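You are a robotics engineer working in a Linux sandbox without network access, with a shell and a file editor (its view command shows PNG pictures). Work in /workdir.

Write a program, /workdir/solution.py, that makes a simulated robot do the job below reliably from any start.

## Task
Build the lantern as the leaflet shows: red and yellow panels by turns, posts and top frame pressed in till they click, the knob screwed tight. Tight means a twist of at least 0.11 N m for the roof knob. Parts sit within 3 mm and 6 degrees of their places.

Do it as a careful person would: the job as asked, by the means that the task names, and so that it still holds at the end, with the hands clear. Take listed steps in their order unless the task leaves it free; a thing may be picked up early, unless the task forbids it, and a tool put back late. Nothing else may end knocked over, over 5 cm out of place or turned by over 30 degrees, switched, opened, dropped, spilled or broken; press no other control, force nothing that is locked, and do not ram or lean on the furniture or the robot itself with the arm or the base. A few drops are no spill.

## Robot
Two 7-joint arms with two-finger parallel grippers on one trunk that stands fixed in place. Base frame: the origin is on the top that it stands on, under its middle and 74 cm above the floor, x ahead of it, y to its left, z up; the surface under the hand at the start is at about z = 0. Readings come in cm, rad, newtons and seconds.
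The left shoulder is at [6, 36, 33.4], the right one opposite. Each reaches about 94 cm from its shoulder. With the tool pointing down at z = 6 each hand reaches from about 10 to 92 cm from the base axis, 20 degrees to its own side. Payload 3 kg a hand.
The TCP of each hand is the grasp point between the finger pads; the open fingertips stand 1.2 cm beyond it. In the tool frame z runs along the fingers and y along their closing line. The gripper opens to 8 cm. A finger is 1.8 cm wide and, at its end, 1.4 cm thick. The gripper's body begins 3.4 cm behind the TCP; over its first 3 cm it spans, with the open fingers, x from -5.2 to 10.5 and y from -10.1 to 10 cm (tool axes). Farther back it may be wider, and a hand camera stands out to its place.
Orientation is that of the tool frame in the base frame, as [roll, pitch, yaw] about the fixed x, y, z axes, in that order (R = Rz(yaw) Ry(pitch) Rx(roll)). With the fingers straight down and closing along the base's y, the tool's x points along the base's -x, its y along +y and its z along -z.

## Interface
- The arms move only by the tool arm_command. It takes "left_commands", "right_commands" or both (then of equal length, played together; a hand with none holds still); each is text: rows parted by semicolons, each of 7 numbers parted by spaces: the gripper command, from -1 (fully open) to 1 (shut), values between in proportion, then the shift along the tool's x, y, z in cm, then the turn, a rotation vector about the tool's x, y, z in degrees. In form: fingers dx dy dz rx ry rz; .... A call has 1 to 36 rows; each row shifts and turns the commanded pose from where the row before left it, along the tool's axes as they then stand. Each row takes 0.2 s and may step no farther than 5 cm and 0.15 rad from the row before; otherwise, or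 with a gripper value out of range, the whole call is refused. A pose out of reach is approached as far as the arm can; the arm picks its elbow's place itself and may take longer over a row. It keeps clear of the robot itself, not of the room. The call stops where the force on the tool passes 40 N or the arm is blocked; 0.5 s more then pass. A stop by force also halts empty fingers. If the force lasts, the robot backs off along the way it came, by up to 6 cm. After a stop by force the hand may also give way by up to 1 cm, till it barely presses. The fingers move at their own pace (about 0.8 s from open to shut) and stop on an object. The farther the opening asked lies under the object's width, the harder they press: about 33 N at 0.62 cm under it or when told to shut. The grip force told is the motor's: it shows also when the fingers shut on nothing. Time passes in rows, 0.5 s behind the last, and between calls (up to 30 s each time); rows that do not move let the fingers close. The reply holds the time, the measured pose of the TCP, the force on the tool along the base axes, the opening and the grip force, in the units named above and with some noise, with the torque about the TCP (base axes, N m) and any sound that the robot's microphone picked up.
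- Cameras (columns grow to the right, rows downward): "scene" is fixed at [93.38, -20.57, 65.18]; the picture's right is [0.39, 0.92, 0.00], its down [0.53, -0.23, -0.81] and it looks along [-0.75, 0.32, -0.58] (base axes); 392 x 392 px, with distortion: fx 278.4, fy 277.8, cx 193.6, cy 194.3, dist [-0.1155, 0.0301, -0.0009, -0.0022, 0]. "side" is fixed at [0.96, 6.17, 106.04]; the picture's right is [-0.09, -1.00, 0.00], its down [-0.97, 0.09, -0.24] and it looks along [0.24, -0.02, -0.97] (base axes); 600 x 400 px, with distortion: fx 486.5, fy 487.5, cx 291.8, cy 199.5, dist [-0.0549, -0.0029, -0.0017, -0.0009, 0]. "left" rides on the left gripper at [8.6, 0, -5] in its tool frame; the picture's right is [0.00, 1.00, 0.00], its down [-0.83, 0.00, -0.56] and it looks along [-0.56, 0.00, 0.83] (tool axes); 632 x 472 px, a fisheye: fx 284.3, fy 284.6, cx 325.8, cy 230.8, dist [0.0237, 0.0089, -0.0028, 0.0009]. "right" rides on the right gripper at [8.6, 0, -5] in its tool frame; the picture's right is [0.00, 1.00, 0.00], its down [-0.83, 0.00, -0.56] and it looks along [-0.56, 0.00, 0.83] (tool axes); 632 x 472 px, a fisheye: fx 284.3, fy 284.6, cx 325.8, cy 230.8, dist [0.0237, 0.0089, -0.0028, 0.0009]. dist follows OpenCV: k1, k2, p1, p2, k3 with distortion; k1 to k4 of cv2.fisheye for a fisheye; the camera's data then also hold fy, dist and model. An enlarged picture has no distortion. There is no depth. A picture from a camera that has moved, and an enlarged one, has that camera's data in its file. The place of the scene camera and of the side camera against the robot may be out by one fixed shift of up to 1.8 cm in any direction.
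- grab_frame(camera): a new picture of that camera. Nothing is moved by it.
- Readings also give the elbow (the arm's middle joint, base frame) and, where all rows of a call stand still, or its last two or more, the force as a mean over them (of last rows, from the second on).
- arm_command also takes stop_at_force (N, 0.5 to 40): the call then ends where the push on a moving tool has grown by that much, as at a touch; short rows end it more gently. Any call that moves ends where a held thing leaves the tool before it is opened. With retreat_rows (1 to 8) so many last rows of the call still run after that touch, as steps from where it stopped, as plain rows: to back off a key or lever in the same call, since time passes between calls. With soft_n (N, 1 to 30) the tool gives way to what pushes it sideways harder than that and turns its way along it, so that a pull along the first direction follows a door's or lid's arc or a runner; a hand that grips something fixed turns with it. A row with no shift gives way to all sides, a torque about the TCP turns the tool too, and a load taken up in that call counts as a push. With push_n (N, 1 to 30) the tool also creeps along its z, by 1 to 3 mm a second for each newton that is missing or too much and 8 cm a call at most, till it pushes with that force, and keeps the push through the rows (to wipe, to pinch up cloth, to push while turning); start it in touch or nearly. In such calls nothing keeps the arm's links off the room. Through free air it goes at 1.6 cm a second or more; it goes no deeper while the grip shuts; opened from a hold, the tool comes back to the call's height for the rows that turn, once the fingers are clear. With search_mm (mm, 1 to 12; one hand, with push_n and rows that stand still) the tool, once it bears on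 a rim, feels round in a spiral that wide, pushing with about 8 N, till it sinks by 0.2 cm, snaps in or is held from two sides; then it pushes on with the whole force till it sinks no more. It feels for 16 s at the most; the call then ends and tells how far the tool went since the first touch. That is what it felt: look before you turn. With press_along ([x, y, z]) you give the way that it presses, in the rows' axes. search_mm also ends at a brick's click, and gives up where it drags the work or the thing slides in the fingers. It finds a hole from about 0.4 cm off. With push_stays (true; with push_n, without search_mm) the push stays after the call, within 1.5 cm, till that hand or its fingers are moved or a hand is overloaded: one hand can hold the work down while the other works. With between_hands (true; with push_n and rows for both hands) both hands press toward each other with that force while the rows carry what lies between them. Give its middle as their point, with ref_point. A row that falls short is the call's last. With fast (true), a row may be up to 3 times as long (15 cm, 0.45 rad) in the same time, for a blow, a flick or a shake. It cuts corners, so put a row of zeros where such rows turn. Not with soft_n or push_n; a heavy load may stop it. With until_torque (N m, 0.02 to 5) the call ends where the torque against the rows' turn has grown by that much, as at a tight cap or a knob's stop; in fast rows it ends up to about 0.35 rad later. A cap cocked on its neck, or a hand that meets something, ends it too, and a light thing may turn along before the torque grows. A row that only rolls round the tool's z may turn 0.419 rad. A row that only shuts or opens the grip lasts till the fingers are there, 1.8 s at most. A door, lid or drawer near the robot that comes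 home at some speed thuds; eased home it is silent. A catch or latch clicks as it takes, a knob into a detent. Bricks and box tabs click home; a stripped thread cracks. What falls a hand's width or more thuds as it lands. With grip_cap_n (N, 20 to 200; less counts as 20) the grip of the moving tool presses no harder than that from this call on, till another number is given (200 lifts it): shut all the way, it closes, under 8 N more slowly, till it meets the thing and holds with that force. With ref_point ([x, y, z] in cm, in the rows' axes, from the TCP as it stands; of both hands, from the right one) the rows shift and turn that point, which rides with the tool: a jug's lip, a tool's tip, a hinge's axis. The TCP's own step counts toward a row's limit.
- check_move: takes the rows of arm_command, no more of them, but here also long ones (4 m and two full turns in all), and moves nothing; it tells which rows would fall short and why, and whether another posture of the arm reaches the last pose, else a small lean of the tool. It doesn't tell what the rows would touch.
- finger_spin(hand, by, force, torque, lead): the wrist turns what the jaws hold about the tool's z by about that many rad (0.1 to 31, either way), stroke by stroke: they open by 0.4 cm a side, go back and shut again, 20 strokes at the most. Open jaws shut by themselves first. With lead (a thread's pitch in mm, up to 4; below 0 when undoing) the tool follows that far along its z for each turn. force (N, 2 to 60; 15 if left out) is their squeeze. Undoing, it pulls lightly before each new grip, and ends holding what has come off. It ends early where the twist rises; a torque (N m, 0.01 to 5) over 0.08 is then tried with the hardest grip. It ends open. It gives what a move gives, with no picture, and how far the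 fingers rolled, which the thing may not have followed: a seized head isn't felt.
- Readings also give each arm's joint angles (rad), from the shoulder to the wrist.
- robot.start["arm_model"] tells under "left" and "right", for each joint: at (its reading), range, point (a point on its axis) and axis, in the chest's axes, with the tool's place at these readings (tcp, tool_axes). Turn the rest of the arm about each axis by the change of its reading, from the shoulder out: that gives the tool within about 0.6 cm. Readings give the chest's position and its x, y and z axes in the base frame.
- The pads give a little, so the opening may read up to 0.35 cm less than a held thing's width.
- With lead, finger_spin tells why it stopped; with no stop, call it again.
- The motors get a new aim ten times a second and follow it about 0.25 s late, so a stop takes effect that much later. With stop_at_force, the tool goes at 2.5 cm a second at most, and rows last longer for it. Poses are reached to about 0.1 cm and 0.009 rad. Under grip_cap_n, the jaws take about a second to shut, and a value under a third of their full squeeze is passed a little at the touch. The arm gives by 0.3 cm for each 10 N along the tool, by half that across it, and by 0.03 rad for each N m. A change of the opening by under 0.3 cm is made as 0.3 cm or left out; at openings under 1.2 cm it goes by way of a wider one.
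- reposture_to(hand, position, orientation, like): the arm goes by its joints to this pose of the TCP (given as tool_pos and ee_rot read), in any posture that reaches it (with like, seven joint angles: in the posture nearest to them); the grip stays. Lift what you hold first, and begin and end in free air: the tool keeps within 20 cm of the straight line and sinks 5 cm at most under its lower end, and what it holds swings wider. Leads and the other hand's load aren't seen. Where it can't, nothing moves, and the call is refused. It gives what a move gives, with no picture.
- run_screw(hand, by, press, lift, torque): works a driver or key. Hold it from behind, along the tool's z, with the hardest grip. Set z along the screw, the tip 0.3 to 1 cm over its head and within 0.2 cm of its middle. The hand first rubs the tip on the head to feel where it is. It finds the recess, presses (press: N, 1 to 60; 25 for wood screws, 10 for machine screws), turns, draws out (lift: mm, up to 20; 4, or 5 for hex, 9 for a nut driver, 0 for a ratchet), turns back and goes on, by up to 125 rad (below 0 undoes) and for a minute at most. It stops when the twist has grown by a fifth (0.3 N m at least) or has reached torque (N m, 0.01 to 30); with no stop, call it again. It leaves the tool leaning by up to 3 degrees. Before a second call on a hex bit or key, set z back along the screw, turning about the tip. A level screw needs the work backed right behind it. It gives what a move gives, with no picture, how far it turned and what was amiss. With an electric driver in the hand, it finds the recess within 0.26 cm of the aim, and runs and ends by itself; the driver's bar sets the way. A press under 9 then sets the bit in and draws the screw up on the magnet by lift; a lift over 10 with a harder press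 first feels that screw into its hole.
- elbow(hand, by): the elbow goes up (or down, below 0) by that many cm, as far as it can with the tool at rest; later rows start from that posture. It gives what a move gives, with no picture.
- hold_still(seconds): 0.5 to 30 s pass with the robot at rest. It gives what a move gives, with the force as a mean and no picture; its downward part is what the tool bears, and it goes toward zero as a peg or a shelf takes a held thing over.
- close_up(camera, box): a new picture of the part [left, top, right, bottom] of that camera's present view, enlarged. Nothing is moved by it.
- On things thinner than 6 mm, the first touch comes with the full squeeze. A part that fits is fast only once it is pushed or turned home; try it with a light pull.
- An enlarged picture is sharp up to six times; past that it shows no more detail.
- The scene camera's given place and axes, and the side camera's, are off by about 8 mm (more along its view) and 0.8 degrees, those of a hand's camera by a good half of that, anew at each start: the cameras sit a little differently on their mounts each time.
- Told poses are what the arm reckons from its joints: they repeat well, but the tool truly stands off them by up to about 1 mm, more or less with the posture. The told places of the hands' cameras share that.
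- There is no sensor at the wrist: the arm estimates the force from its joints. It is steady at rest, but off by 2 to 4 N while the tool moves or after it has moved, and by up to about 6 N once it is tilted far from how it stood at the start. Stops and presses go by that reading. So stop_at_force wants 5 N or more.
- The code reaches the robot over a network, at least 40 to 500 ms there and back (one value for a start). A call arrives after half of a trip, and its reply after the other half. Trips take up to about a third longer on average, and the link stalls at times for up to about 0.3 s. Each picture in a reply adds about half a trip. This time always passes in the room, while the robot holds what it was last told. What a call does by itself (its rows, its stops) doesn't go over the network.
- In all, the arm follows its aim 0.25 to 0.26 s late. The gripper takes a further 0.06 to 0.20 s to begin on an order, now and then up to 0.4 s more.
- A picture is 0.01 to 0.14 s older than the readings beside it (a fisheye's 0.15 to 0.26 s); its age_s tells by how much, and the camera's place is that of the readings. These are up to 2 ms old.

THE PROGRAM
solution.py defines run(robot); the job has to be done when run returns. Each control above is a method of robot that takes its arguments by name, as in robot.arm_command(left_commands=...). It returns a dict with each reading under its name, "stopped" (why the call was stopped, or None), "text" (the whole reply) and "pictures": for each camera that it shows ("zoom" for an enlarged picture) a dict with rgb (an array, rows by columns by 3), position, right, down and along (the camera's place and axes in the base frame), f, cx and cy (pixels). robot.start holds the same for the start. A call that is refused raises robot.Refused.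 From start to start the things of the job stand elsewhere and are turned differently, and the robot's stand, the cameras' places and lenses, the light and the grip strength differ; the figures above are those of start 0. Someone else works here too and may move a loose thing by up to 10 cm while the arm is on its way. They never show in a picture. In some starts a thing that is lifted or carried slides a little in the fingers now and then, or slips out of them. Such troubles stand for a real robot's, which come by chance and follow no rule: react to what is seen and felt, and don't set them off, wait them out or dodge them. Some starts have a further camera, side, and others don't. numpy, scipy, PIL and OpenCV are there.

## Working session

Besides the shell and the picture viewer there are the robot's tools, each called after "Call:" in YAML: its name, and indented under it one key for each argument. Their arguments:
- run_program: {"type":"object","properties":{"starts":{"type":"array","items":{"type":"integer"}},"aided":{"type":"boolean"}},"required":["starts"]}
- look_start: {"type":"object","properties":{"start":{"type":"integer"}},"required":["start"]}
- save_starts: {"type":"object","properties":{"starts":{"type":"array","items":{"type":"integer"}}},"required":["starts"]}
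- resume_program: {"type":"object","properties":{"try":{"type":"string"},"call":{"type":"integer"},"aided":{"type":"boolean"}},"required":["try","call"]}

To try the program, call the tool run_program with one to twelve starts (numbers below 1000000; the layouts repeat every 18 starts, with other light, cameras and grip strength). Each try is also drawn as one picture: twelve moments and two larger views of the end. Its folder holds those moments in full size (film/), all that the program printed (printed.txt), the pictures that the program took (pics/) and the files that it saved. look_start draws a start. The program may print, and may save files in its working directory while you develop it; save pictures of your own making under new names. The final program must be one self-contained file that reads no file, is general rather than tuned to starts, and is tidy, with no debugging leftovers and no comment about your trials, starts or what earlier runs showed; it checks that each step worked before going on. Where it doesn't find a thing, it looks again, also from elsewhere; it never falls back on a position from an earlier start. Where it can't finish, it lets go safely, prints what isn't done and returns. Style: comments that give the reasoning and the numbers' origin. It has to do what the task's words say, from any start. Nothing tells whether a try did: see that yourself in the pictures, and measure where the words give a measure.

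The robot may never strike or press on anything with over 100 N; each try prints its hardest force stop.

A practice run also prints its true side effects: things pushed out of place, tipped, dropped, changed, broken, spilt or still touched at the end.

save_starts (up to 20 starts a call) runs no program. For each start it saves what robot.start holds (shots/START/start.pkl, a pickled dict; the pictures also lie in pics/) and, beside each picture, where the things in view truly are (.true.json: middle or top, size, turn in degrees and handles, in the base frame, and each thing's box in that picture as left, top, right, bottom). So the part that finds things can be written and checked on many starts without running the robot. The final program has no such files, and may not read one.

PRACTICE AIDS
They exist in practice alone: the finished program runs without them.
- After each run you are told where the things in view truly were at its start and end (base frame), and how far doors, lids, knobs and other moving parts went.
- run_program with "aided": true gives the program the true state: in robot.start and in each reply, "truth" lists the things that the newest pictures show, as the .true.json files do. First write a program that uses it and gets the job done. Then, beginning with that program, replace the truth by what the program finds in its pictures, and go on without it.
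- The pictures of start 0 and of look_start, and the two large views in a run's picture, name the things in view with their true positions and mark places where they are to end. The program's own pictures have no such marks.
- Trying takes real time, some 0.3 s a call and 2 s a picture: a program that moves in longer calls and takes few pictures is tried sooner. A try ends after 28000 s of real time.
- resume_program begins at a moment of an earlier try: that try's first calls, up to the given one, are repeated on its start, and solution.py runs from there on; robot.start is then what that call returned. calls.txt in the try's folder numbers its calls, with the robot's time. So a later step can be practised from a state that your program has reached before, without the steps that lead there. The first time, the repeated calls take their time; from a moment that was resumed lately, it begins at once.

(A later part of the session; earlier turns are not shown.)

```bash
cd /workdir; ls runs | tail -2; grep -v "settle" runs/049_start153/log.txt | cut -c1-220
```

```text
048_start155
049_start153
1544 COSTS left -59 [[inf, inf, inf, inf, 6.5, 8.0, 9.7], [inf, inf, inf, inf, 5.8, 7.0, 8.7], [inf, inf, inf, inf, inf, inf, inf], [inf, inf, inf, inf, inf, inf, inf]]
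1544 COSTS right -59 [[inf, inf, inf, inf, inf, inf, inf], [inf, inf, inf, inf, 7.8, 8.8, inf], [inf, inf, inf, inf, inf, inf, inf], [inf, inf, inf, inf, inf, inf, inf]]
1549       @* arm_ 1690.3 [32.1, -8.54, 11.64] F [0.4, 3.5, -1.1] w 8.0 P[+5 +5  0 -5 -5 -5] seen 012345 B[27.6, 5.9] y-88 t0
1549       @ arm_ 1691.2 [32.07, -8.54, 8.02] F [-3.3, 3.9, 2.4] w 8.0 P[+5 +5  0 -5 -5 -5] seen 012345 B[27.6, 5.9] y-88 t0
1549 travel left (31.81 -8.53 7.95 t55.0 h-84 y-84) [-0.257  0.008 -0.069 -0.001 -0.002 -0.005] None via z38
1551       @ arm_ 1694.3 [32.06, -8.52, 8.01] F [-3.2, 3.9, 2.6] w 0.0 P[+5 +5  0 -5 -5 -5] seen 012345 B[27.6, 5.9] y-88 t0
1551       @ hold 1695.7 [32.06, -8.52, 8.01] F [-3.3, 3.9, 2.6] w 0.0 P[+5 +5  0 -5 -5 -5] seen 012345 B[27.6, 5.9] y-88 t0
1553   fit#1 whole  (27.58 6.07 -0.00 T0.1 y32.2) step [ 0.1   0.2  -0.07] [-0.   0.1  1.2] share 0.63 n180 dbt [0.04 0.05 0.02]
1553       truth battery candle err [-0.01  0.07  0.5 ] tilt 0 yaw 180.0
1553   fit#2 red panel  (30.41 1.70 1.18 T4.2 y32.2) step [ 0.06 -0.01 -0.01] [4.1 0.1 0. ] share 0.96 n49 dbt [0.05 0.05 0.09]
1553       truth fish panel err [-0.06  0.17 -0.04] tilt 5 yaw -148.0
1553 PANEL left (32.06 -8.52 8.01 t55.0 h-84 y-84) lean 4.199 true 5.0 1.142
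1554       @ arm_ 1697.8 [31.3, -1.97, 7.86] F [-1.7, 2.2, -2.1] w 0.0 P[+5 +5  0 -5 -5 -5] seen 012345 B[27.6, 5.9] y-88 t0
1554       @ arm_ 1698.8 [31.2, -1.21, 7.95] F [-0.8, 2.6, -1.1] w 0.0 P[+5 +5  0 -5 -5 -5] seen 012345 B[27.6, 5.9] y-88 t0
1554   push 0.8 0.832
1555       @* arm_ 1699.7 [31.14, -0.93, 7.81] F [-2.5, 3.7, -1.4] w 0.0 P[+4 +5  0 -5 -5 -5] seen 012345 B[27.6, 5.9] y-88 t0
1555   push 0.6 0.564
1556       @* arm_ 1700.7 [31.17, -0.77, 7.85] F [-2.3, 3.4, -1.4] w 0.0 P[+3 +5  0 -5 -5 -5] seen 012345 B[27.6, 5.9] y-88 t0
1556   push 0.45 0.444
1557       @* arm_ 1701.6 [31.11, -0.66, 7.89] F [-1.6, 3.4, -1.2] w 0.0 P[+2 +5  0 -5 -5 -5] seen 012345 B[27.6, 5.9] y-88 t0
1557   push 0.3 0.319
1558       @* arm_ 1702.6 [31.09, -0.48, 7.89] F [-2.5, 2.4, -1.5] w 0.0 P[ 0 +5  0 -5 -5 -5] seen 012345 B[27.6, 5.9] y-88 t0
1558   push 0.15 0.156
1559       @* arm_ 1703.5 [31.13, -0.23, 7.87] F [-2.0, 3.7, -1.9] w 0.0 P[-2 +5  0 -5 -5 -5] seen 012345 B[27.6, 5.9] y-88 t0
1559   push 0.0 -0.034
1559       @ arm_ 1704.7 [32.05, -8.48, 7.97] F [-1.7, 5.1, -1.1] w 0.0 P[-2 +5  0 -5 -5 -5] seen 012345 B[27.6, 5.9] y-88 t0
1560       @ arm_ 1706.4 [32.02, -8.51, 7.95] F [-1.5, 4.3, -0.8] w 7.98 P[-2 +5  0 -5 -5 -5] seen 012345 B[27.6, 5.9] y-88 t0
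1560 COSTS left 62 [[inf, inf, inf, inf, inf, inf, inf], [inf, inf, inf, inf, inf, inf, inf], [inf, inf, inf, inf, 8.4, 8.8, 9.2], [inf, inf, inf, inf, inf, 21.9, 23.7]]
1560 COSTS right 62 [[inf, inf, inf, inf, inf, inf, inf], [inf, inf, inf, inf, inf, inf, inf], [inf, inf, inf, inf, inf, inf, inf], [inf, inf, inf, inf, 11.5, inf, inf]]
1560 twisted [ 0.62   1.016  0.705  1.466 -0.674  1.901  0.07 ]
1561       @ arm_ 1709.3 [31.94, -8.55, 40.1] F [-3.2, 2.3, -1.3] w 7.98 P[-2 +5  0 -5 -5 -5] seen 012345 B[27.6, 5.9] y-88 t0
1562       @ repo 1711.8 [41.98, -8.59, 39.95] F [-1.3, 3.8, -2.7] w 7.98 P[-2 +5  0 -5 -5 -5] seen 012345 B[27.6, 5.9] y-88 t0
1562 UNTWIST left (41.98 -8.59 39.95 t0.1 h82 y-60) [ 0.796  0.037  0.098  1.85  -0.002  1.255 -0.148]
1566       @ arm_ 1721.1 [30.99, 20.76, 8.01] F [-2.2, 4.8, 0.7] w 7.98 P[-2 +5  0 -5 -5 -5] seen 012345 B[27.6, 5.9] y-88 t0
1566 travel left (30.99 20.67 7.88 t55.0 h87 y87) [-0.002 -0.093 -0.13   0.005 -0.     0.005] None via z40
1567       @ arm_ 1724.2 [31.05, 20.82, 7.98] F [-3.7, 3.8, 1.2] w 0.0 P[-2 +5  0 -5 -5 -5] seen 012345 B[27.6, 5.9] y-88 t0
1568       @ hold 1725.5 [31.05, 20.82, 7.98] F [-3.8, 3.9, 1.2] w 0.0 P[-2 +5  0 -5 -5 -5] seen 012345 B[27.6, 5.9] y-88 t0
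1569   fit#3 whole  (27.59 6.00 0.02 T0.1 y32.8) step [-0.03 -0.07  0.03] [-0.   0.   0.6] share 0.61 n171 dbt [0.04 0.03 0.03]
1570       truth battery candle err [ 0.01 -0.    0.52] tilt 0 yaw 180.0
1570   fit#4 red panel  (29.95 10.63 1.22 T0.3 y152.9) step [ 0.02 -0.01 -0.  ] [0.2 0.1 0. ] share 0.96 n45 dbt [0.05 0.04 0.08]
1570       truth fish panel err [-0.03  0.06  0.02] tilt 0 yaw -27.0
1570 PANEL left (31.05 20.82 7.98 t55.0 h87 y87) lean 0.29 true -0.0 0.931
1571       @ arm_ 1728.2 [31.04, 20.82, 7.97] F [-3.8, 3.9, 1.1] w 8.0 P[-2 +5  0 -5 -5 -5] seen 012345 B[27.6, 5.9] y-88 t0
1571 COSTS left -177 [[inf, inf, inf, inf, inf, inf, inf], [inf, inf, inf, inf, inf, inf, inf], [inf, inf, inf, inf, inf, inf, inf], [inf, inf, inf, inf, inf, inf, inf]]
1571 COSTS right -177 [[inf, inf, inf, inf, inf, inf, inf], [inf, inf, inf, inf, inf, inf, inf], [inf, inf, inf, inf, inf, inf, inf], [inf, inf, inf, inf, inf, inf, inf]]
1571 twisted [-1.066  0.258  1.145  2.916  1.456  0.731  0.171]
1572       @ arm_ 1731.4 [38.08, 20.74, 40.03] F [-3.9, 4.7, -2.6] w 8.0 P[-2 +5  0 -5 -5 -5] seen 012345 B[27.6, 5.9] y-88 t0
1573       @ repo 1734.3 [42.0, 20.75, 39.96] F [-3.0, 4.7, -1.5] w 8.0 P[-2 +5  0 -5 -5 -5] seen 012345 B[27.6, 5.9] y-88 t0
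1573 UNTWIST left (42.00 20.75 39.96 t0.2 h-47 y-25) [ 0.393 -0.524  0.007  2.414  0.002  1.257 -0.045]
1573 NO WAY no place to look from
1573 COSTS left 3 [[inf, inf, inf, inf, inf, inf, inf], [inf, inf, inf, inf, inf, inf, inf], [inf, inf, inf, inf, inf, inf, inf], [inf, inf, inf, inf, inf, inf, inf]]
1573 COSTS right 3 [[inf, inf, inf, inf, inf, inf, inf], [inf, inf, inf, inf, inf, inf, inf], [inf, inf, inf, inf, inf, inf, inf], [inf, inf, inf, inf, inf, inf, inf]]
1573 NO WAY no place to look from
1573 COSTS left -117 [[inf, inf, inf, inf, inf, inf, inf], [inf, inf, inf, inf, inf, inf, inf], [inf, inf, inf, inf, 5.1, 6.9, 9.4], [inf, inf, inf, inf, 5.3, 6.5, 7.9]]
1573 COSTS right -117 [[inf, inf, inf, inf, 11.6, inf, inf], [inf, inf, inf, inf, inf, inf, inf], [inf, inf, inf, inf, inf, inf, inf], [inf, inf, inf, inf, 9.4, 10.5, inf]]
1577       @ arm_ 1740.5 [24.45, -8.74, 7.96] F [-1.0, 3.5, -1.2] w 8.0 P[-2 +5  0 -5 -5 -5] seen 012345 B[27.6, 5.9] y-88 t0
1577 travel left (24.35 -8.63 7.92 t55.0 h-92 y-92) [-0.096  0.107 -0.043 -0.002  0.002 -0.002] None via z40
1578       @ arm_ 1743.7 [24.46, -8.73, 7.96] F [-1.0, 3.3, -0.8] w 0.0 P[-2 +5  0 -5 -5 -5] seen 012345 B[27.6, 5.9] y-88 t0
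1578       @ hold 1744.9 [24.46, -8.72, 7.96] F [-1.1, 3.3, -0.9] w 0.0 P[-2 +5  0 -5 -5 -5] seen 012345 B[27.6, 5.9] y-88 t0
1580   fit#5 whole  (27.64 6.05 -0.00 T0.2 y33.1) step [ 0.06  0.02 -0.03] [-0.1  0.1  0.3] share 0.56 n148 dbt [0.03 0.03 0.04]
1580       truth battery candle err [0.05 0.06 0.5 ] tilt 0 yaw 180.0
1580   fit#6 yellow panel  (25.26 1.42 1.19 T1.5 y153.0) step [ 0.03  0.01 -0.03] [ 1.2 -0.  -0. ] share 0.87 n40 dbt [0.06 0.05 0.09]
1580       truth blossom panel err [-0.07 -0.16 -0.01] tilt 5 yaw -28.0
1580 PANEL left (24.46 -8.72 7.96 t55.0 h-92 y-92) lean -1.462 true -5.0 1.642
1581       @ arm_ 1747.1 [24.58, -2.23, 7.91] F [-1.9, 2.9, -1.5] w 0.0 P[-2 +5  0 -5 -5 -5] seen 012345 B[27.6, 5.9] y-88 t0
1581       @ arm_ 1748.2 [24.76, -2.29, 7.97] F [-3.1, 5.4, -0.7] w 0.0 P[-2 +5  0 -5 -5 -5] seen 012345 B[27.6, 5.9] y-88 t0
1582       @ arm_ 1749.4 [24.6, -2.18, 7.83] F [-1.4, 5.1, 1.3] w 0.0 P[-2 +5  0 -5 -5 -5] seen 012345 B[27.6, 5.9] y-88 t0
1582       @ arm_ 1750.5 [24.73, -2.31, 7.93] F [-2.1, 4.4, 0.8] w 0.0 P[-2 +5  0 -5 -5 -5] seen 012345 B[27.6, 5.9] y-88 t0
1583       @ arm_ 1751.7 [24.64, -2.27, 7.95] F [-1.8, 3.2, -1.3] w 0.0 P[-2 +5  0 -5 -5 -5] seen 012345 B[27.6, 5.9] y-88 t0
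1583       @ arm_ 1752.6 [24.69, -0.38, 7.89] F [-1.6, 3.7, -0.5] w 0.0 P[-2 +5  0 -5 -5 -5] seen 012345 B[27.6, 5.9] y-88 t0
1584       @ arm_ 1753.6 [24.79, -0.26, 7.87] F [-3.5, 3.5, -0.7] w 0.0 P[-2 +5  0 -5 -5 -5] seen 012345 B[27.6, 5.9] y-88 t0
1584       @* arm_ 1754.5 [24.79, 0.11, 7.87] F [-3.4, 2.3, -1.8] w 0.0 P[-2 +5  0 -5 -5 -7] seen 012345 B[27.6, 5.9] y-88 t0
1584   push -0.7 -0.655
1585       @* arm_ 1755.5 [24.57, -3.19, 7.99] F [-1.9, 4.9, -0.1] w 0.0 P[-2 +5  0 -5 -5 -5] seen 012345 B[27.6, 5.9] y-88 t0
1586       @ hold 1756.7 [24.54, -3.22, 7.97] F [-2.9, 5.4, -0.1] w 0.0 P[-2 +5  0 -5 -5 -5] seen 012345 B[27.6, 5.9] y-88 t0
1586   flicked
1586       @ arm_ 1757.6 [24.75, -0.2, 7.87] F [-3.2, 3.1, 0.2] w 0.0 P[-2 +5  0 -5 -5 -5] seen 012345 B[27.6, 5.9] y-88 t0
1586       @* arm_ 1758.6 [24.79, -0.04, 7.88] F [-2.5, 1.2, -2.8] w 0.0 P[-2 +5  0 -5 -5 -6] seen 012345 B[27.6, 5.9] y-88 t0
1588       @* arm_ 1759.5 [24.75, 0.3, 7.98] F [-2.8, -1.1, -2.1] w 0.0 P[-2 +5  0 -5 -5 -8] seen 012345 B[27.6, 6.0] y-88 t0
1588   push -0.9 -0.807
1589       @* arm_ 1760.5 [24.64, -3.2, 7.83] F [-1.8, 5.5, -1.7] w 0.0 P[-2 +5  0 -5 -5 +2] seen 012345 B[27.6, 6.0] y-88 t0
1589       @ hold 1761.7 [24.61, -3.19, 7.83] F [-1.2, 5.2, -1.9] w 0.0 P[-2 +5  0 -5 -5 +2] seen 012345 B[27.6, 6.0] y-88 t0
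1589   flicked
1590       @ arm_ 1762.9 [24.43, -8.72, 7.96] F [-2.3, 5.8, -2.3] w 0.0 P[-2 +5  0 -5 -5 +2] seen 012345 B[27.6, 6.0] y-88 t0
1591       @ arm_ 1764.7 [24.45, -8.72, 7.96] F [-2.3, 5.1, -2.0] w 7.93 P[-2 +5  0 -5 -5 +2] seen 012345 B[27.6, 6.0] y-88 t0
1591 COSTS left 123 [[inf, inf, inf, inf, inf, 12.3, 11.9], [inf, inf, inf, inf, inf, inf, inf], [inf, inf, inf, inf, inf, inf, inf], [inf, inf, inf, inf, inf, inf, 17.4]]
1591 COSTS right 123 [[inf, inf, inf, inf, 10.6, inf, inf], [inf, inf, inf, inf, 17.8, inf, inf], [inf, inf, inf, inf, inf, inf, inf], [inf, inf, inf, inf, inf, inf, inf]]
1593       @ arm_ 1767.8 [32.09, -8.8, 38.04] F [-1.0, 4.6, -0.9] w 7.93 P[-2 +5  0 -5 -5 +2] seen 012345 B[27.6, 6.0] y-88 t0
1595       @ repo 1772.5 [13.93, 75.95, 38.0] F [-0.7, 4.2, -1.0] w 7.93 P[-2 +5  0 -5 -5 +2] seen 012345 B[27.6, 6.0] y-88 t0
1607       @ arm_ 1782.1 [25.27, 20.64, 7.21] F [-2.3, 4.6, 0.7] w 7.93 P[-2 +5  0 -5 -5 +2] seen 012345 B[27.6, 6.0] y-88 t0
1607 travel left (25.28 20.48 7.50 t75.0 h83 y83) [ 0.007 -0.156  0.289  0.002  0.001  0.004] None via z38
1608       @ arm_ 1785.5 [25.21, 20.62, 7.25] F [-4.0, 5.1, -1.8] w 0.0 P[-2 +5  0 -5 -5 +2] seen 012345 B[27.6, 6.0] y-88 t0
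1609       @ hold 1786.8 [25.21, 20.62, 7.25] F [-4.1, 5.2, -1.8] w 0.0 P[-2 +5  0 -5 -5 +2] seen 012345 B[27.6, 6.0] y-88 t0
1610   fit#7 whole  (27.59 6.00 0.02 T0.2 y33.6) step [-0.07 -0.02  0.03] [-0.1 -0.   0.6] share 0.73 n315 dbt [0.04 0.05 0.02]
1610       truth battery candle err [-0.    0.02  0.52] tilt 0 yaw 180.0
1610   fit#8 yellow panel  (24.78 10.37 1.18 T3.4 y33.6) step [ 0.08  0.   -0.03] [ 3.5  0.1 -0. ] share 0.92 n49 dbt [0.07 0.05 0.09]
1610       truth blossom panel err [-0.12  0.12 -0.03] tilt 5 yaw -148.0
1610 PANEL left (25.21 20.62 7.25 t74.8 h83 y83) lean -3.351 true -5.0 1.069
1611       @ arm_ 1789.0 [24.41, 14.44, 7.49] F [-1.3, 6.6, 0.0] w 0.0 P[-2 +5  0 -5 -5 +2] seen 012345 B[27.6, 6.0] y-88 t0
1611       @ arm_ 1790.0 [24.22, 12.29, 7.61] F [-1.3, 6.8, -1.0] w 0.0 P[-2 +5  0 -5 -5 +2] seen 012345 B[27.6, 6.0] y-88 t0
1612       @ arm_ 1790.9 [24.09, 11.96, 7.51] F [-0.2, 7.3, -1.4] w 0.0 P[-2 +5  0 -5 -5 +2] seen 012345 B[27.6, 6.0] y-88 t0
1613       @ arm_ 1791.9 [24.09, 11.66, 7.48] F [-3.4, 8.5, -0.6] w 0.0 P[-2 +5  0 -5 -5 +2] seen 012345 B[27.6, 6.0] y-88 t0
1613   push -0.7 -0.615
1613       @ arm_ 1792.8 [24.58, 15.65, 7.59] F [-2.7, 5.1, -0.8] w 0.0 P[-2 +5  0 -5 -5 +2] seen 012345 B[27.6, 6.0] y-88 t0
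1614       @ hold 1794.1 [24.59, 15.64, 7.59] F [-2.8, 5.1, -0.7] w 0.0 P[-2 +5  0 -5 -5 +2] seen 012345 B[27.6, 6.0] y-88 t0
1614   flicked
1614       @ arm_ 1795.0 [24.16, 12.06, 7.45] F [-3.0, 6.6, -1.4] w 0.0 P[-2 +5  0 -5 -5 +2] seen 012345 B[27.6, 6.0] y-88 t0
1615       @ arm_ 1796.0 [24.13, 11.75, 7.52] F [-2.1, 7.4, -0.8] w 0.0 P[-2 +5  0 -5 -5 +2] seen 012345 B[27.6, 6.0] y-88 t0
1616       @* arm_ 1796.9 [24.03, 11.37, 7.52] F [-1.7, 9.6, 0.5] w 0.0 P[-2 +5  0 -7 -5 +2] seen 012345 B[27.6, 6.0] y-88 t0
1616   push -0.9 -0.824
1617       @* arm_ 1797.9 [24.65, 15.63, 7.54] F [-2.9, 4.3, -1.2] w 0.0 P[-2 +5  0  0 -5 +2] seen 012345 B[27.6, 6.0] y-88 t0
1617       @ hold 1799.1 [24.64, 15.64, 7.54] F [-2.3, 4.9, -1.3] w 0.0 P[-2 +5  0  0 -5 +2] seen 012345 B[27.6, 6.0] y-88 t0
1617   flicked
1617       @ arm_ 1800.3 [25.21, 20.64, 7.33] F [-2.3, 3.5, -0.2] w 0.0 P[-2 +5  0  0 -5 +2] seen 012345 B[27.6, 6.0] y-88 t0
1618       @ arm_ 1802.0 [25.17, 20.59, 7.32] F [-2.0, 3.8, -1.6] w 7.97 P[-2 +5  0  0 -5 +2] seen 012345 B[27.6, 6.0] y-88 t0
1620       @ arm_ 1806.3 [36.21, 20.68, 37.92] F [-1.8, 3.6, -2.2] w 7.97 P[-2 +5  0  0 -5 +2] seen 012345 B[27.6, 6.0] y-88 t0
1621       @ repo 1809.2 [13.97, 75.99, 37.99] F [-1.0, 3.5, -1.5] w 7.97 P[-2 +5  0  0 -5 +2] seen 012345 B[27.6, 6.0] y-88 t0
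```

```bash
cd /workdir; wc -l src/*; cat /tmp/b2.py; cat dev/b2.txt | head -80
```

```text
    57 src/0_dev.txt
   121 src/1_geometry.py
   257 src/2_vision.py
   303 src/3_kinds.py
   322 src/4_finding.py
   290 src/5_arm.py
   533 src/6_planner.py
   683 src/7_job.py
  2566 total

def _end_state(robot):
    b = _restore(robot); t = b.table
    for k in t.of(KNOB): t.things.remove(k)
    t.lantern.kind = Lantern((*t.lantern.kind.parts, (KNOB, shift(0, 0, 18.2))))
    t.racks = balls(np.vstack([*apply(np.array(t.stands[POST]), UP[None]), *apply(np.array(t.stands[RED]), SLOT.spheres[:, :3])]), 0.7)
    b.planner.busy = set()
    for a in b.arms: a.fingers = -1.0
    _LAST["on"] = True
    return b

def touching(tools, panel, out, height):
    tools = np.array(tools)
    tools[:, :3, 3] = 0
    tips = apply(tools, lattice([-0.9, 0.9], [-1.4, 1.4], [1.2]))
    tools[:, :3, 3] = panel[:3, 3] + height * UP - tips.mean(1) + np.outer(0.1 + ((tips.mean(1)[:, None] - tips) @ out).max(1), out)
    return tools

class Whole(Kind):
    name = "whole"
    def __init__(self, parts): self.parts_ = [(k, s) for k, s in parts if k in (BASE, POST, ROOF)]
    def outline(self, eye):
        return joined([moved_edges(seat, kind.outline(apply(inverse(seat), eye[None])[0])) for kind, seat in self.parts_])

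def run(robot):
    b = _end_state(robot); L, pl = b.table.lantern, b.planner
    H = 6.0
    for kind, seat in [p for p in L.kind.parts if isinstance(p[0], Panel)]:
        panel = L.pose @ seat; out = unit((panel - L.pose)[:3, 3] * [1, 1, 0])
        tools = touching([downward(heading(out) + s + 180 * (p < 0), p) for s in (-40, -25, 25, 40) for p in (-75, -65, -55, -45, 55, 65, 75)], panel, out, H)
        backs = np.array([shift(*-8 * unit(t[:3, 2] * [1, 1, 0])) @ t for t in tools])
        own = np.vstack([moved_balls(L.pose @ s, k.spheres) for k, s in L.kind.parts if s is not seat])
        options = []
        for arm in b.arms:
            c = pl.costs(arm, tools, 0, np.vstack([pl.obstacles(L), own])) + pl.costs(arm, backs, OPEN, pl.obstacles()) + (arm not in pl.busy)
            note("COSTS", arm.name, round(heading(out)), c.reshape(4, -1).round(1).tolist())
            options += [(x, arm, t) for x, t in zip(c, backs)]
        try: arm = pl.first_reachable(options)
        except Setback as e: note("NO WAY", e); continue
        arm.set_width(0); arm.rest()
        view = b.eyes.zoom(arm, L.spheres[L.spheres[:, 2] < 14])
        pose, fit = b.eyes.measure(Whole(L.kind.parts), L.pose, [view], spread(0.3, 0.08, 0.2, 3), None)
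        if fit.share > 0.45: L.pose = pose
        panel = L.pose @ seat; out = unit((panel - L.pose)[:3, 3] * [1, 1, 0])
        own = np.vstack([moved_balls(L.pose @ s, k.spheres) for k, s in L.kind.parts if s is not seat])
        sg = np.r_[0.1, 0.05, 0.1, np.radians([3, 0.3, 0.5])]
        pp, fit = b.eyes.measure(Upper(kind, 1.2), panel, [view], sg, L, own)
        lean = np.degrees(pp[:3, 2] @ out)
        T = [o for o in view.truth if "panel" in o["name"] and length(np.array(o["centre"][:2]) - panel[:2, 3]) < 1.5][0]
        true = T["tilt"] * np.sign((np.array(T["centre"][:2]) - panel[:2, 3]) @ out[:2])
        note("PANEL", arm.name, describe(arm.pose), "lean", lean, "true", true, np.degrees(fit.doubt[3]))
        back = arm.pose; tool = touching([back], panel, out, H)[0]; d = -unit(tool[:3, 2] * [1, 1, 0]); d = d / (d @ out)
        at = lambda x: shift(*x * d) @ tool
        if abs(true) > 2:
            arm.follow([at(1.5)]); arm.settle(at(1.5), 0.06)
        if true > 2:
            for x in (0.8, 0.6, 0.45, 0.3, 0.15, 0.0):
                arm.follow([at(x)]); note("  push", x, (arm.pose - tool)[:3, 3] @ out)
            arm.follow([back])
        elif true < -2:
            for x in (-0.7, -0.9, -1.2):
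                arm.follow([at(x + 0.6)]); arm.follow([at(x + 0.3)]); arm.follow([at(x)]); note("  push", x, (arm.pose - tool)[:3, 3] @ out)
                arm.follow([at(2.5)]); arm.rest(); note("  flicked")
                T = [o for o in b.link.readings["truth"] if "panel" in o["name"] and length(np.array(o["centre"][:2]) - panel[:2, 3]) < 1.5]
                if T and (T[0]["tilt"] < 2 or (np.array(T[0]["centre"][:2]) - panel[:2, 3]) @ out[:2] > 0): break
            arm.follow([back])
        arm.set_width(OPEN)
    b.finish()

def _end_state(robot):
    b = _restore(robot); t = b.table
    for k in t.of(KNOB): t.things.remove(k)
    t.lantern.kind = Lantern((*t.lantern.kind.parts, (KNOB, shift(0, 0, 18.2))))
    t.racks = balls(np.vstack([*apply(np.array(t.stands[POST]), UP[None]), *apply(np.array(t.stands[RED]), SLOT.spheres[:, :3])]), 0.7)
    b.planner.busy = set()
    for a in b.arms: a.fingers = -1.0
    _LAST["on"] = True
    return b
```

```bash
cd /workdir; cat src/1_geometry* src/3_kinds*
```

```text
"""Builds the hexagonal lantern in the leaflet's order.

    holder, candle, six posts, three red panels, three yellow panels, top frame, roof, knob

Every part goes through the same cycle: find it, measure it from close by, choose an arm and a grip
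that suit both the pick and the place, measure it again in the fingers, lower it by feel and check
that it sits. A part that no single grip can bring home is first set down where a better grip is
possible. All seeing is done with the two hand cameras, which are calibrated on the lantern's base.

Lengths are in cm, angles in degrees unless said otherwise, and poses are 4 x 4 matrices.
"""
import heapq
import itertools
from collections import namedtuple

import cv2
import numpy as np
from scipy.optimize import least_squares
from scipy.spatial.distance import cdist
from scipy.spatial.transform import Rotation

RANDOM = np.random.default_rng(0)
UP = np.array([0.0, 0.0, 1.0])
inverse = np.linalg.inv


# ------------------------------------------------------------------------------------------------
# Poses
# ------------------------------------------------------------------------------------------------

def shift(x=0.0, y=0.0, z=0.0):
    pose = np.eye(4)
    pose[:3, 3] = x, y, z
    return pose


def turn(axis, degrees):
    """A turn about the axis "x", "y" or "z"."""
    i, j = {"x": (1, 2), "y": (2, 0), "z": (0, 1)}[axis]
    cos, sin = np.cos(np.radians(degrees)), np.sin(np.radians(degrees))
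    pose = np.eye(4)
    pose[i, i], pose[i, j], pose[j, i], pose[j, j] = cos, -sin, sin, cos
    return pose


def apply(pose, points):
    """Points carried by one pose, or by each of a stack of poses."""
    return points @ np.swapaxes(pose[..., :3, :3], -1, -2) + pose[..., None, :3, 3]


def nudged(pose, step):
    """The pose shifted by step[:3] and turned about its own origin by step[3:] (rad), both in the
    outer frame's axes. A stack of steps gives a stack of poses."""
    step = np.asarray(step, float)
    out = np.broadcast_to(pose, step.shape[:-1] + (4, 4)).copy()
    out[..., :3, :3] = Rotation.from_rotvec(step[..., 3:]).as_matrix() @ pose[:3, :3]
    out[..., :3, 3] += step[..., :3]
    return out


def step_between(start, end):
    """The step with which `nudged` turns one pose into the other."""
    rotation = Rotation.from_matrix(end[:3, :3] @ start[:3, :3].T)
    return np.r_[end[:3, 3] - start[:3, 3], rotation.as_rotvec()]


def subdivided(poses, distance, degrees):
    """The poses with so many put in between that no step is longer than the limits."""
    out = [poses[0]]
    for start, end in zip(poses, poses[1:]):
        step = step_between(start, end)
        count = 1 + int(max(length(step[:3]) / distance, np.degrees(length(step[3:])) / degrees))
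        out += list(nudged(start, np.outer(np.arange(1, count + 1) / count, step)))
    return np.array(out)


def spread(across, up, tilt, yaw):
    """Standard deviations of a step: horizontal and vertical in cm, tilt and yaw in degrees."""
    return np.r_[across, across, up, np.radians([tilt, tilt, yaw])]


def length(vectors):
    return np.linalg.norm(vectors, axis=-1)


def unit(vectors):
    return vectors / (length(vectors)[..., None] + 1e-12)


def angle_between(a, b):
    return np.degrees(np.arccos(np.clip(unit(a) @ unit(b), -1, 1)))


def heading(vector):
    return np.degrees(np.arctan2(vector[1], vector[0]))


def wrapped(degrees, period=360):
    return (degrees + period / 2) % period - period / 2


def circle(radius, height, count, phase=0.0):
    angles = np.radians(phase + np.arange(count) * 360 / count)
    return np.c_[radius * np.cos(angles), radius * np.sin(angles), np.full(count, float(height))]


def lattice(xs, ys, zs):
    return np.array(list(itertools.product(xs, ys, zs)), float)


def balls(points, radius):
    """Spheres as rows of x, y, z, radius. Obstacles and things that block a view are made of them."""
    return np.c_[points, np.full(len(points), radius)]


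def moved_balls(pose, spheres):
    return np.c_[apply(pose, spheres[:, :3]), spheres[:, 3]]


NO_BALLS = np.zeros((0, 4))


# ------------------------------------------------------------------------------------------------
# The things on the table. All sizes were measured in enlarged pictures. Each thing's frame has its
# origin in the middle of its foot, z up, and x through a corner or along the width.
# ------------------------------------------------------------------------------------------------

def band(radius, low, high, eye, contrast):
    """The two borders of a painted band round a cylinder, on the side that faces the eye."""
    facing = circle(1, 0, 24) @ unit(eye * [1, 1, 0]) > 0.4
    return joined([chosen(ring(radius, height, contrast, 24)._replace(across=np.tile(way * UP, (24, 1))), facing)
                   for height, way in ((low, -1), (high, 1))])


def discs(radii, height, size):
    """Rings of spheres that fill a flat round body."""
    return np.vstack([balls(circle(r, height, max(1, int(4.5 * r / size))), size) for r in radii])


def column(radius, low, high):
    return balls(lattice([0], [0], np.linspace(low, high, 2 + int((high - low) / radius))), radius)


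def rectangle(half_x, half_y, height, count):
    run = np.linspace(-1, 1, count)
    return np.vstack([lattice(run * half_x, [-half_y, half_y], [height]),
                      lattice([-half_x, half_x], run * half_y, [height])])


def lying(axis_height, slope=0.0):
    """The rest pose of a round part on its side, its foot's middle at the given height."""
    return shift(0, 0, axis_height) @ turn("y", 90 + slope)


def upside_down(height):
    return shift(0, 0, height) @ turn("y", 180)


STANDING = np.eye(4)
ALL_ROUND = tuple(range(0, 360, 15))

# A place to take a part: a frame on it with y along the closing line, the part's width there, the
# turns of that frame about the part's axis that are as good, and how much the grip is disliked.
Grip = namedtuple("Grip", "frame width spins cost")

# How a part goes home: how far it sinks from the first touch, the height above its seat from which
# it is aimed, the push (N), and whether it clicks.
Fitting = namedtuple("Fitting", "depth hover force clicks")


def grips(heights, width, spins=ALL_ROUND, cost=0.0):
    """The first height is the best. Higher ones hold less deep, but keep the hand farther from what is below."""
    return [Grip(shift(0, 0, height), width, spins, cost + np.clip(2 * (height - heights[0]), 0, 3)
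                 + 0.3 * max(0, heights[0] - height)) for height in heights]


class Kind:
    """marks: (colour, +1 or -1, points) where a colour should or should not show.
    colours: all that it shows, so that no other thing is found in it.
    rests: the poses in which it can lie on a flat top. period: its symmetry about z (0: round).
    twins: turns that leave its colours where they are, so that only its edges tell them apart.
    spare_grips: further places to take it once it has fallen."""
    colours = ("red", "brown", "gold", "amber", "straw")
    rests, twins, spare_grips = (STANDING,), (), []
    period = 0
    signed = True       # whether its edges have a known bright side

    @property
    def middle(self):
        return self.spheres[:, :3].mean(0)

    @property
    def small(self):
        """Small parts may land in any of several ways."""
        return len(self.rests) > 1

    def centred(self, rest):
        """The rest pose with the part's middle over the origin."""
        return shift(*-apply(rest, self.middle[None])[0, :2]) @ rest

    def outline(self, eye):
        """The edges that show from the eye, all in the kind's own frame."""
        raise NotImplementedError

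    def facing(self, poses, eyes):
        """How well it shows from the eye: 1, or down to 0 for a flat thing that is seen edge-on."""
        return 1.0


class Tray(Kind):
    name, period = "tray", 180
    half, floor = (14.0, 14.25), 0.6
    marks = [("blue", 1, np.vstack([rectangle(13.5, 13.75, 0.9, 7), rectangle(11.5, 11.75, 0.6, 4)])),
             ("blue", -1, rectangle(14.7, 14.95, 0.9, 7))]
    spheres = balls(rectangle(13.8, 14.05, 1.15, 41), 0.4)


class Leaflet(Kind):
    """The board leans back at 57 degrees. Its frame lies under its top edge, x toward its back."""
    name, period = "leaflet", 360
    board = shift(-17.2) @ turn("y", -57)
    marks = [("pale", 1, apply(board, np.vstack([lattice([0.8, 30.7], np.linspace(-20, 20, 7), [0]),
                                                 lattice(np.linspace(3, 28, 5), [-20.3, 20.3], [0])]))),
             ("pale", -1, apply(board, np.vstack([lattice([-1.2], np.linspace(-20, 20, 9), [0]),
                                                  lattice([1, 4, 7], [-23, 23], [0])])))]
    spheres = balls(np.vstack([apply(board, lattice(np.linspace(1, 30.5, 15), np.linspace(-20, 20, 19), [-0.8])),
                               lattice(np.arange(-15, 2, 2.2), np.linspace(-20, 20, 19), [-1.0])]), 1.5)


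class Base(Kind):
    name, period, colours = "base", 60, ("brown", "amber")
    top = 2.4
    marks = [("brown", 1, np.vstack([circle(3.8, 2.4, 6), circle(7.2, 2.2, 6), circle(6.2, 2.2, 6, 30)])),
             ("brown", -1, np.vstack([circle(9.6, 0.6, 6), circle(8.4, 0.6, 6, 30)])),
             ("blue", -1, circle(3.2, 2.4, 6, 30))]
    spheres = discs([3.5, 5.4, 7.0], 1.2, 1.15)
    # The dark insides of the holes and slots begin below the 0.15 cm chamfers.
    openings = sixfold(moved_edges(shift(6), ring(0.41, 2.25, OFF_DARK, 12)),
                       *(moved_edges(turn("z", 30), line([5.196 + 0.18 * side, -1.9, 2.25],
                                                         [5.196 + 0.18 * side, 1.9, 2.25],
                                                         [side, 0, 0], OFF_DARK, 7)) for side in (-1, 1)))

    def outline(self, eye):
        return joined([self.openings, silhouette([(8.5, 0), (8.5, 1.1), (7.85, 1.11), (7.85, 2.3)], eye, OFF_WARM,
                                                 hexagon=True)])


class Holder(Kind):
    name, rests, twins = "candle holder", (STANDING, lying(2.25)), (upside_down(2.8),)
    marks = [("gold", 1, np.vstack([circle(1.9, 2.5, 8), circle(1.9, 0.3, 8)])),
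             ("gold", -1, np.vstack([circle(3.4, 1.4, 10)]))]
    spheres = np.vstack([discs([1.55], z, 0.7) for z in (0.7, 1.4, 2.1)])
    # The fingertips have to stay above the base, so the low grips serve only to move or turn it.
    grips = grips([2.6, 1.4, 0.4], 4.5) + grips([3.0], 4.5, cost=2.2)
    fitting = Fitting(1.2, 3.5, 10, False)

    def outline(self, eye):
        outside = silhouette([(2.15, 0), (2.25, 0.1), (2.25, 2.8)], eye, OFF_GOLD)
        return joined([outside, ring(1.89, 2.7, OFF_DARK, 30)]) if eye[2] > 4 else outside


class Candle(Kind):
    name, rests, signed = "candle", (STANDING, lying(1.8)), False
    # The body hardly differs from the table in colour, so the small flame has to give it away.
    marks = [("amber", 1, lattice([0], [0], [5.5, 5.9])),
             ("amber", -1, np.vstack([circle(1.4, 5.0, 8), circle(1.2, 1.0, 4)]))]
    spheres = np.vstack([discs([1.1], z, 0.7) for z in (0.7, 1.8, 3.0, 4.1)] + [column(0.45, 5.2, 6.6)])
    grips, spare_grips = grips([4.05, 4.6], 3.6), grips([2.5, 1.0], 3.6, cost=1.0)
    fitting = Fitting(2.5, 5.5, 12, False)

    def outline(self, eye):
        return silhouette([(1.7, 0), (1.8, 0.1), (1.8, 5.0)], eye, (-0.4, 0.2, 1.2))


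class Post(Kind):
    name, rests, twins = "post", (STANDING, lying(0.6)), (upside_down(12.4),)
    marks = [("red", 1, lattice([0], [0], np.linspace(2.6, 9.6, 8))),
             ("red", -1, np.vstack([circle(1.3, z, 4) for z in (3, 6, 9)])),
             ("red", -1, lattice([0], [0], [0.3, 11.9]))]
    spheres = np.vstack([column(0.6, 1.8, 10.6), column(0.4, 0.4, 1.0), column(0.3, 11.4, 11.8)])
    grips, spare_grips = grips([9.4, 10.0, 10.6], 1.2), grips([7.5, 5.0, 2.2], 1.2, cost=2.0)
    fitting = Fitting(1.2, 4.2, 22, True)   # it snaps at 13 to 15 N

    def outline(self, eye):
        whole = silhouette([(0.6, 1.2), (0.6, 11.2), (0.3, 11.21), (0.3, 11.85), (0.15, 12.1)], eye, OFF_RED)
        return joined([whole._replace(contrast=np.where(whole.points[:, 2:] > 11.205, OFF_GOLD, OFF_RED)),
                       band(0.62, 1.75, 2.1, eye, ONTO_RED), band(0.62, 10.25, 10.6, eye, ONTO_RED)])


class Panel(Kind):
    period = 180
    rests, twins = (STANDING, lying(0.15) @ turn("z", 90), lying(2.2)), (upside_down(12.1),)
    spheres = balls(lattice(np.linspace(-1.85, 1.85, 6), [0], np.linspace(0.35, 10.65, 15)), 0.35)
    # Only a grip on its faces fits between the posts. It is aimed from above their tops.
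    spare_grips = grips([6.5, 4.0, 1.5], 0.3, (0, 180), 2.0) + grips([8.3, 7.0, 5.5, 4.0, 2.5, 1.0], 4.4, (90, 270), 3.0)
    grips = grips([8.9, 9.6, 10.3], 0.3, (0, 180)) + grips([9.6, 10.3, 11.0], 4.4, (90, 270), 2.0)
    fitting = Fitting(1.2, 15.0, 12, False)

    def __init__(self, name, colour):
        self.name = name
        self.marks = [(colour, 1, lattice([-1.4, 1.4], [0], np.linspace(2.2, 9.9, 6))),
                      (colour, -1, np.vstack([lattice([-2.6, 2.6], [0], [3, 6, 9]),
                                              lattice([-1, 1], [0], [0.6, 11.5])]))]

    def facing(self, poses, eyes):
        sight = unit(eyes - poses[..., :3, 3] - 5.5 * poses[..., :3, 2])
        return np.clip((np.abs((sight * poses[..., :3, 1]).sum(-1)) - 0.1) / 0.25, 0, 1)

    def outline(self, eye):
        if abs(eye[1]) > 1.5:
            # The painted field in its dark rim shows the same whatever stands behind the panel.
            # The rim is wider at the foot, which tells the two ends apart.
            y, onto_rim = 0.15 * np.sign(eye[1]), (-0.8, -0.2, 0.0)
            return joined([line([x, y, 1.8], [x, y, 10.4], [x, 0, 0], onto_rim, 20) for x in (-1.94, 1.94)]
                          + [line([-1.6, y, 1.45], [1.6, y, 1.45], -UP, onto_rim, 10),
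                             line([-1.6, y, 10.72], [1.6, y, 10.72], UP, onto_rim, 10),
                             line([-1.8, y * np.sign(eye[2]), 0], [1.8, y * np.sign(eye[2]), 0], -UP, OFF_DARK_RIM, 14)])
        # Held by its faces, it shows its own hand's camera only the near side of its rim.
        x = 2.2 * np.sign(eye[0])
        return joined([line([x, y, 0.3], [x, y, 10.7], [0, y, 0], OFF_DARK_RIM, 18) for y in (-0.15, 0.15)]
                      + [line([x, -0.05, 0], [x, 0.05, 0], -UP, OFF_DARK_RIM, 10)])


class Slot(Kind):
    """An empty place in the panels' rack, in the frame of a panel that stands in it."""
    name = "slot"
    spheres = balls(lattice(range(-2, 3), [0], [1]), 0.7)

    def outline(self, eye):
        return joined([line([-2.1, y, 1.6], [2.1, y, 1.6], [0, y, 0], OFF_DARK, 10) for y in (-0.2, 0.2)]
                      + [line([x, -0.1, 1.6], [x, 0.1, 1.6], [x, 0, 0], OFF_DARK, 4) for x in (-2.3, 2.3)]
                      + [line([x, -0.4, 1.6], [x, 0.4, 1.6], [-x, 0, 0], OFF_DARK, 4) for x in (-2.6, 2.6)])


class Frame(Kind):
    name, period, colours = "top frame", 60, ("brown", "gold", "amber")
    marks = [("brown", 1, np.vstack([circle(6.9, 0.8, 6), circle(5.5, 0.8, 6, 30)])),
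             ("brown", -1, np.vstack([circle(8.6, 0.6, 6), circle(7.6, 0.6, 6, 30)])),
             ("brown", -1, circle(3.1, 0.7, 6, 30))]
    spheres = np.vstack([balls(sixfold(*(line([r, 0, 0.6], [r * 0.58, r * 0.72, 0.6], UP, UP, 6) for r in (5.7, 6.9)),
                                       line([1.6, 0, 0.6], [4.8, 0, 0.6], UP, UP, 4)).points, 0.6),
                         column(1.1, 1.1, 2.2), column(0.3, 3.4, 6.5)])
    grips, fitting = grips([3.7], 2.2), Fitting(1.0, 3.0, 35, True)
    holes = sixfold(moved_edges(shift(6), ring(0.35, 1.2, OFF_DARK, 12)))

    def outline(self, eye):
        return joined([self.holes, silhouette([(7.6, 0), (7.6, 1.2)], eye, OFF_WARM, hexagon=True),
                       silhouette([(0.3, 3.6), (0.3, 6.8)], eye, OFF_GOLD)])


class Roof(Kind):
    name = "roof"
    marks = [("red", 1, np.vstack([circle(7.4, 0.6, 10), circle(4.0, 1.5, 6)])),
             ("red", -1, circle(9.6, 0.3, 12))]
    spheres = np.vstack([discs([r], z, size) for r, z, size in
                         ((8.0, 0.3, 0.5), (7.0, 0.2, 0.6), (5.8, 0.3, 0.7), (4.4, 0.6, 0.9), (2.6, 1.0, 1.3),
                          (0.8, 2.6, 0.7), (0.8, 3.9, 0.7))])
    grips, fitting = grips([4.6], 3.0), Fitting(3.0, 7.5, 15, False)

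    def outline(self, eye):
        return joined([silhouette([(8.6, 0), (8.6, 0.35)], eye, OFF_WARM), ring(0.35, 4.6, OFF_DARK, 16),
                       silhouette([(1.5, 3.2), (1.5, 4.6)], eye, (0.3, -1.0, 0.6))])      # gold on red


class Knob(Kind):
    name, rests = "knob", (STANDING, lying(1.28))
    profile = [(0.86, 0), (1.28, 0.3), (1.28, 1.6), (0.5, 2.33), (0.75, 2.75), (0.63, 3.23), (0.02, 3.8)]
    marks = [("gold", 1, np.vstack([circle(0.9, 0.5, 4), circle(0.9, 1.4, 4, 45), lattice([0], [0], [2.4, 2.8, 3.2])])),
             ("gold", -1, np.vstack([circle(2.1, 1.0, 6), circle(1.4, 3.0, 6), lattice([0], [0], [-0.8, 4.4])]))]
    spheres = np.vstack([discs([0.68], z, 0.6) for z in (0.6, 1.3)] + [column(0.7, 2.4, 3.0)])
    # A lying knob can also be taken from foot to tip, where its sides can't be reached.
    grips = grips([1.45, 1.9], 2.55) + [Grip(shift(0, 0, 1.9) @ turn("y", -90) @ turn("z", yaw), 3.8, (0,), 3.0)
                                        for yaw in (-90, 90)]
    fitting = Fitting(0.36, 2.5, 6, False)

    def outline(self, eye):
        return silhouette(self.profile, eye, OFF_GOLD)


TRAY, LEAFLET, BASE, HOLDER, CANDLE, POST = Tray(), Leaflet(), Base(), Holder(), Candle(), Post()
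RED, YELLOW = Panel("red panel", "red"), Panel("yellow panel", "straw")
SLOT, FRAME, ROOF, KNOB = Slot(), Frame(), Roof(), Knob()

# The parts in the leaflet's order, with their seats on the base. The knob's is where its thread starts.
HOLES = [turn("z", 60 * k) @ shift(6, 0, 1.2) for k in range(6)]
SLOTS = [turn("z", 30 + 60 * k) @ shift(5.196, 0, 1.2) @ turn("z", 90) for k in range(6)]
STEPS = [(HOLDER, [shift(0, 0, 1.2)]), (CANDLE, [shift(0, 0, 1.5)]), (POST, HOLES), (RED, SLOTS[0::2]),
         (YELLOW, SLOTS[1::2]), (FRAME, [shift(0, 0, 12.4)]), (ROOF, [shift(0, 0, 13.6)]),
         (KNOB, [shift(0, 0, 18.81)])]


class Upper(Kind):
    """A part whose foot is hidden up to some height."""

    def __init__(self, kind, height):
        self.kind, self.height, self.name, self.signed = kind, height, kind.name, kind.signed

    def outline(self, eye):
        whole = self.kind.outline(eye)
        return chosen(whole, whole.points[:, 2] >= self.height)


class Lantern(Kind):
    """The lantern as far as it is built; its parts are (kind, seat) pairs, the base first."""
    name, period = "lantern", 60

    def __init__(self, parts=((BASE, STANDING),)):
        self.parts = parts
        self.spheres = np.vstack([moved_balls(seat, kind.spheres) for kind, seat in parts])
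        # Seen from above, the highest of the wide parts hides all under it.
        top, seat = [part for part in parts if part[0] in (BASE, FRAME, ROOF)][-1]
        self.marks = [(colour, sign, apply(seat, points)) for colour, sign, points in top.marks]
        self.shown = [(top, seat)]
        if top is BASE:
            # Against the red panels, only the posts' tops stand out.
            post = Upper(POST, 9.0) if parts[-1][0] in (RED, YELLOW) else POST
            self.shown += [(post, seat) for kind, seat in parts if kind is POST]

    def has(self, kind, seat):
        return any(other is kind and length(place[:3, 3] - seat[:3, 3]) < 1 for other, place in self.parts)

    def outline(self, eye):
        return joined([moved_edges(seat, kind.outline(apply(inverse(seat), eye[None])[0]))
                       for kind, seat in self.shown])
```

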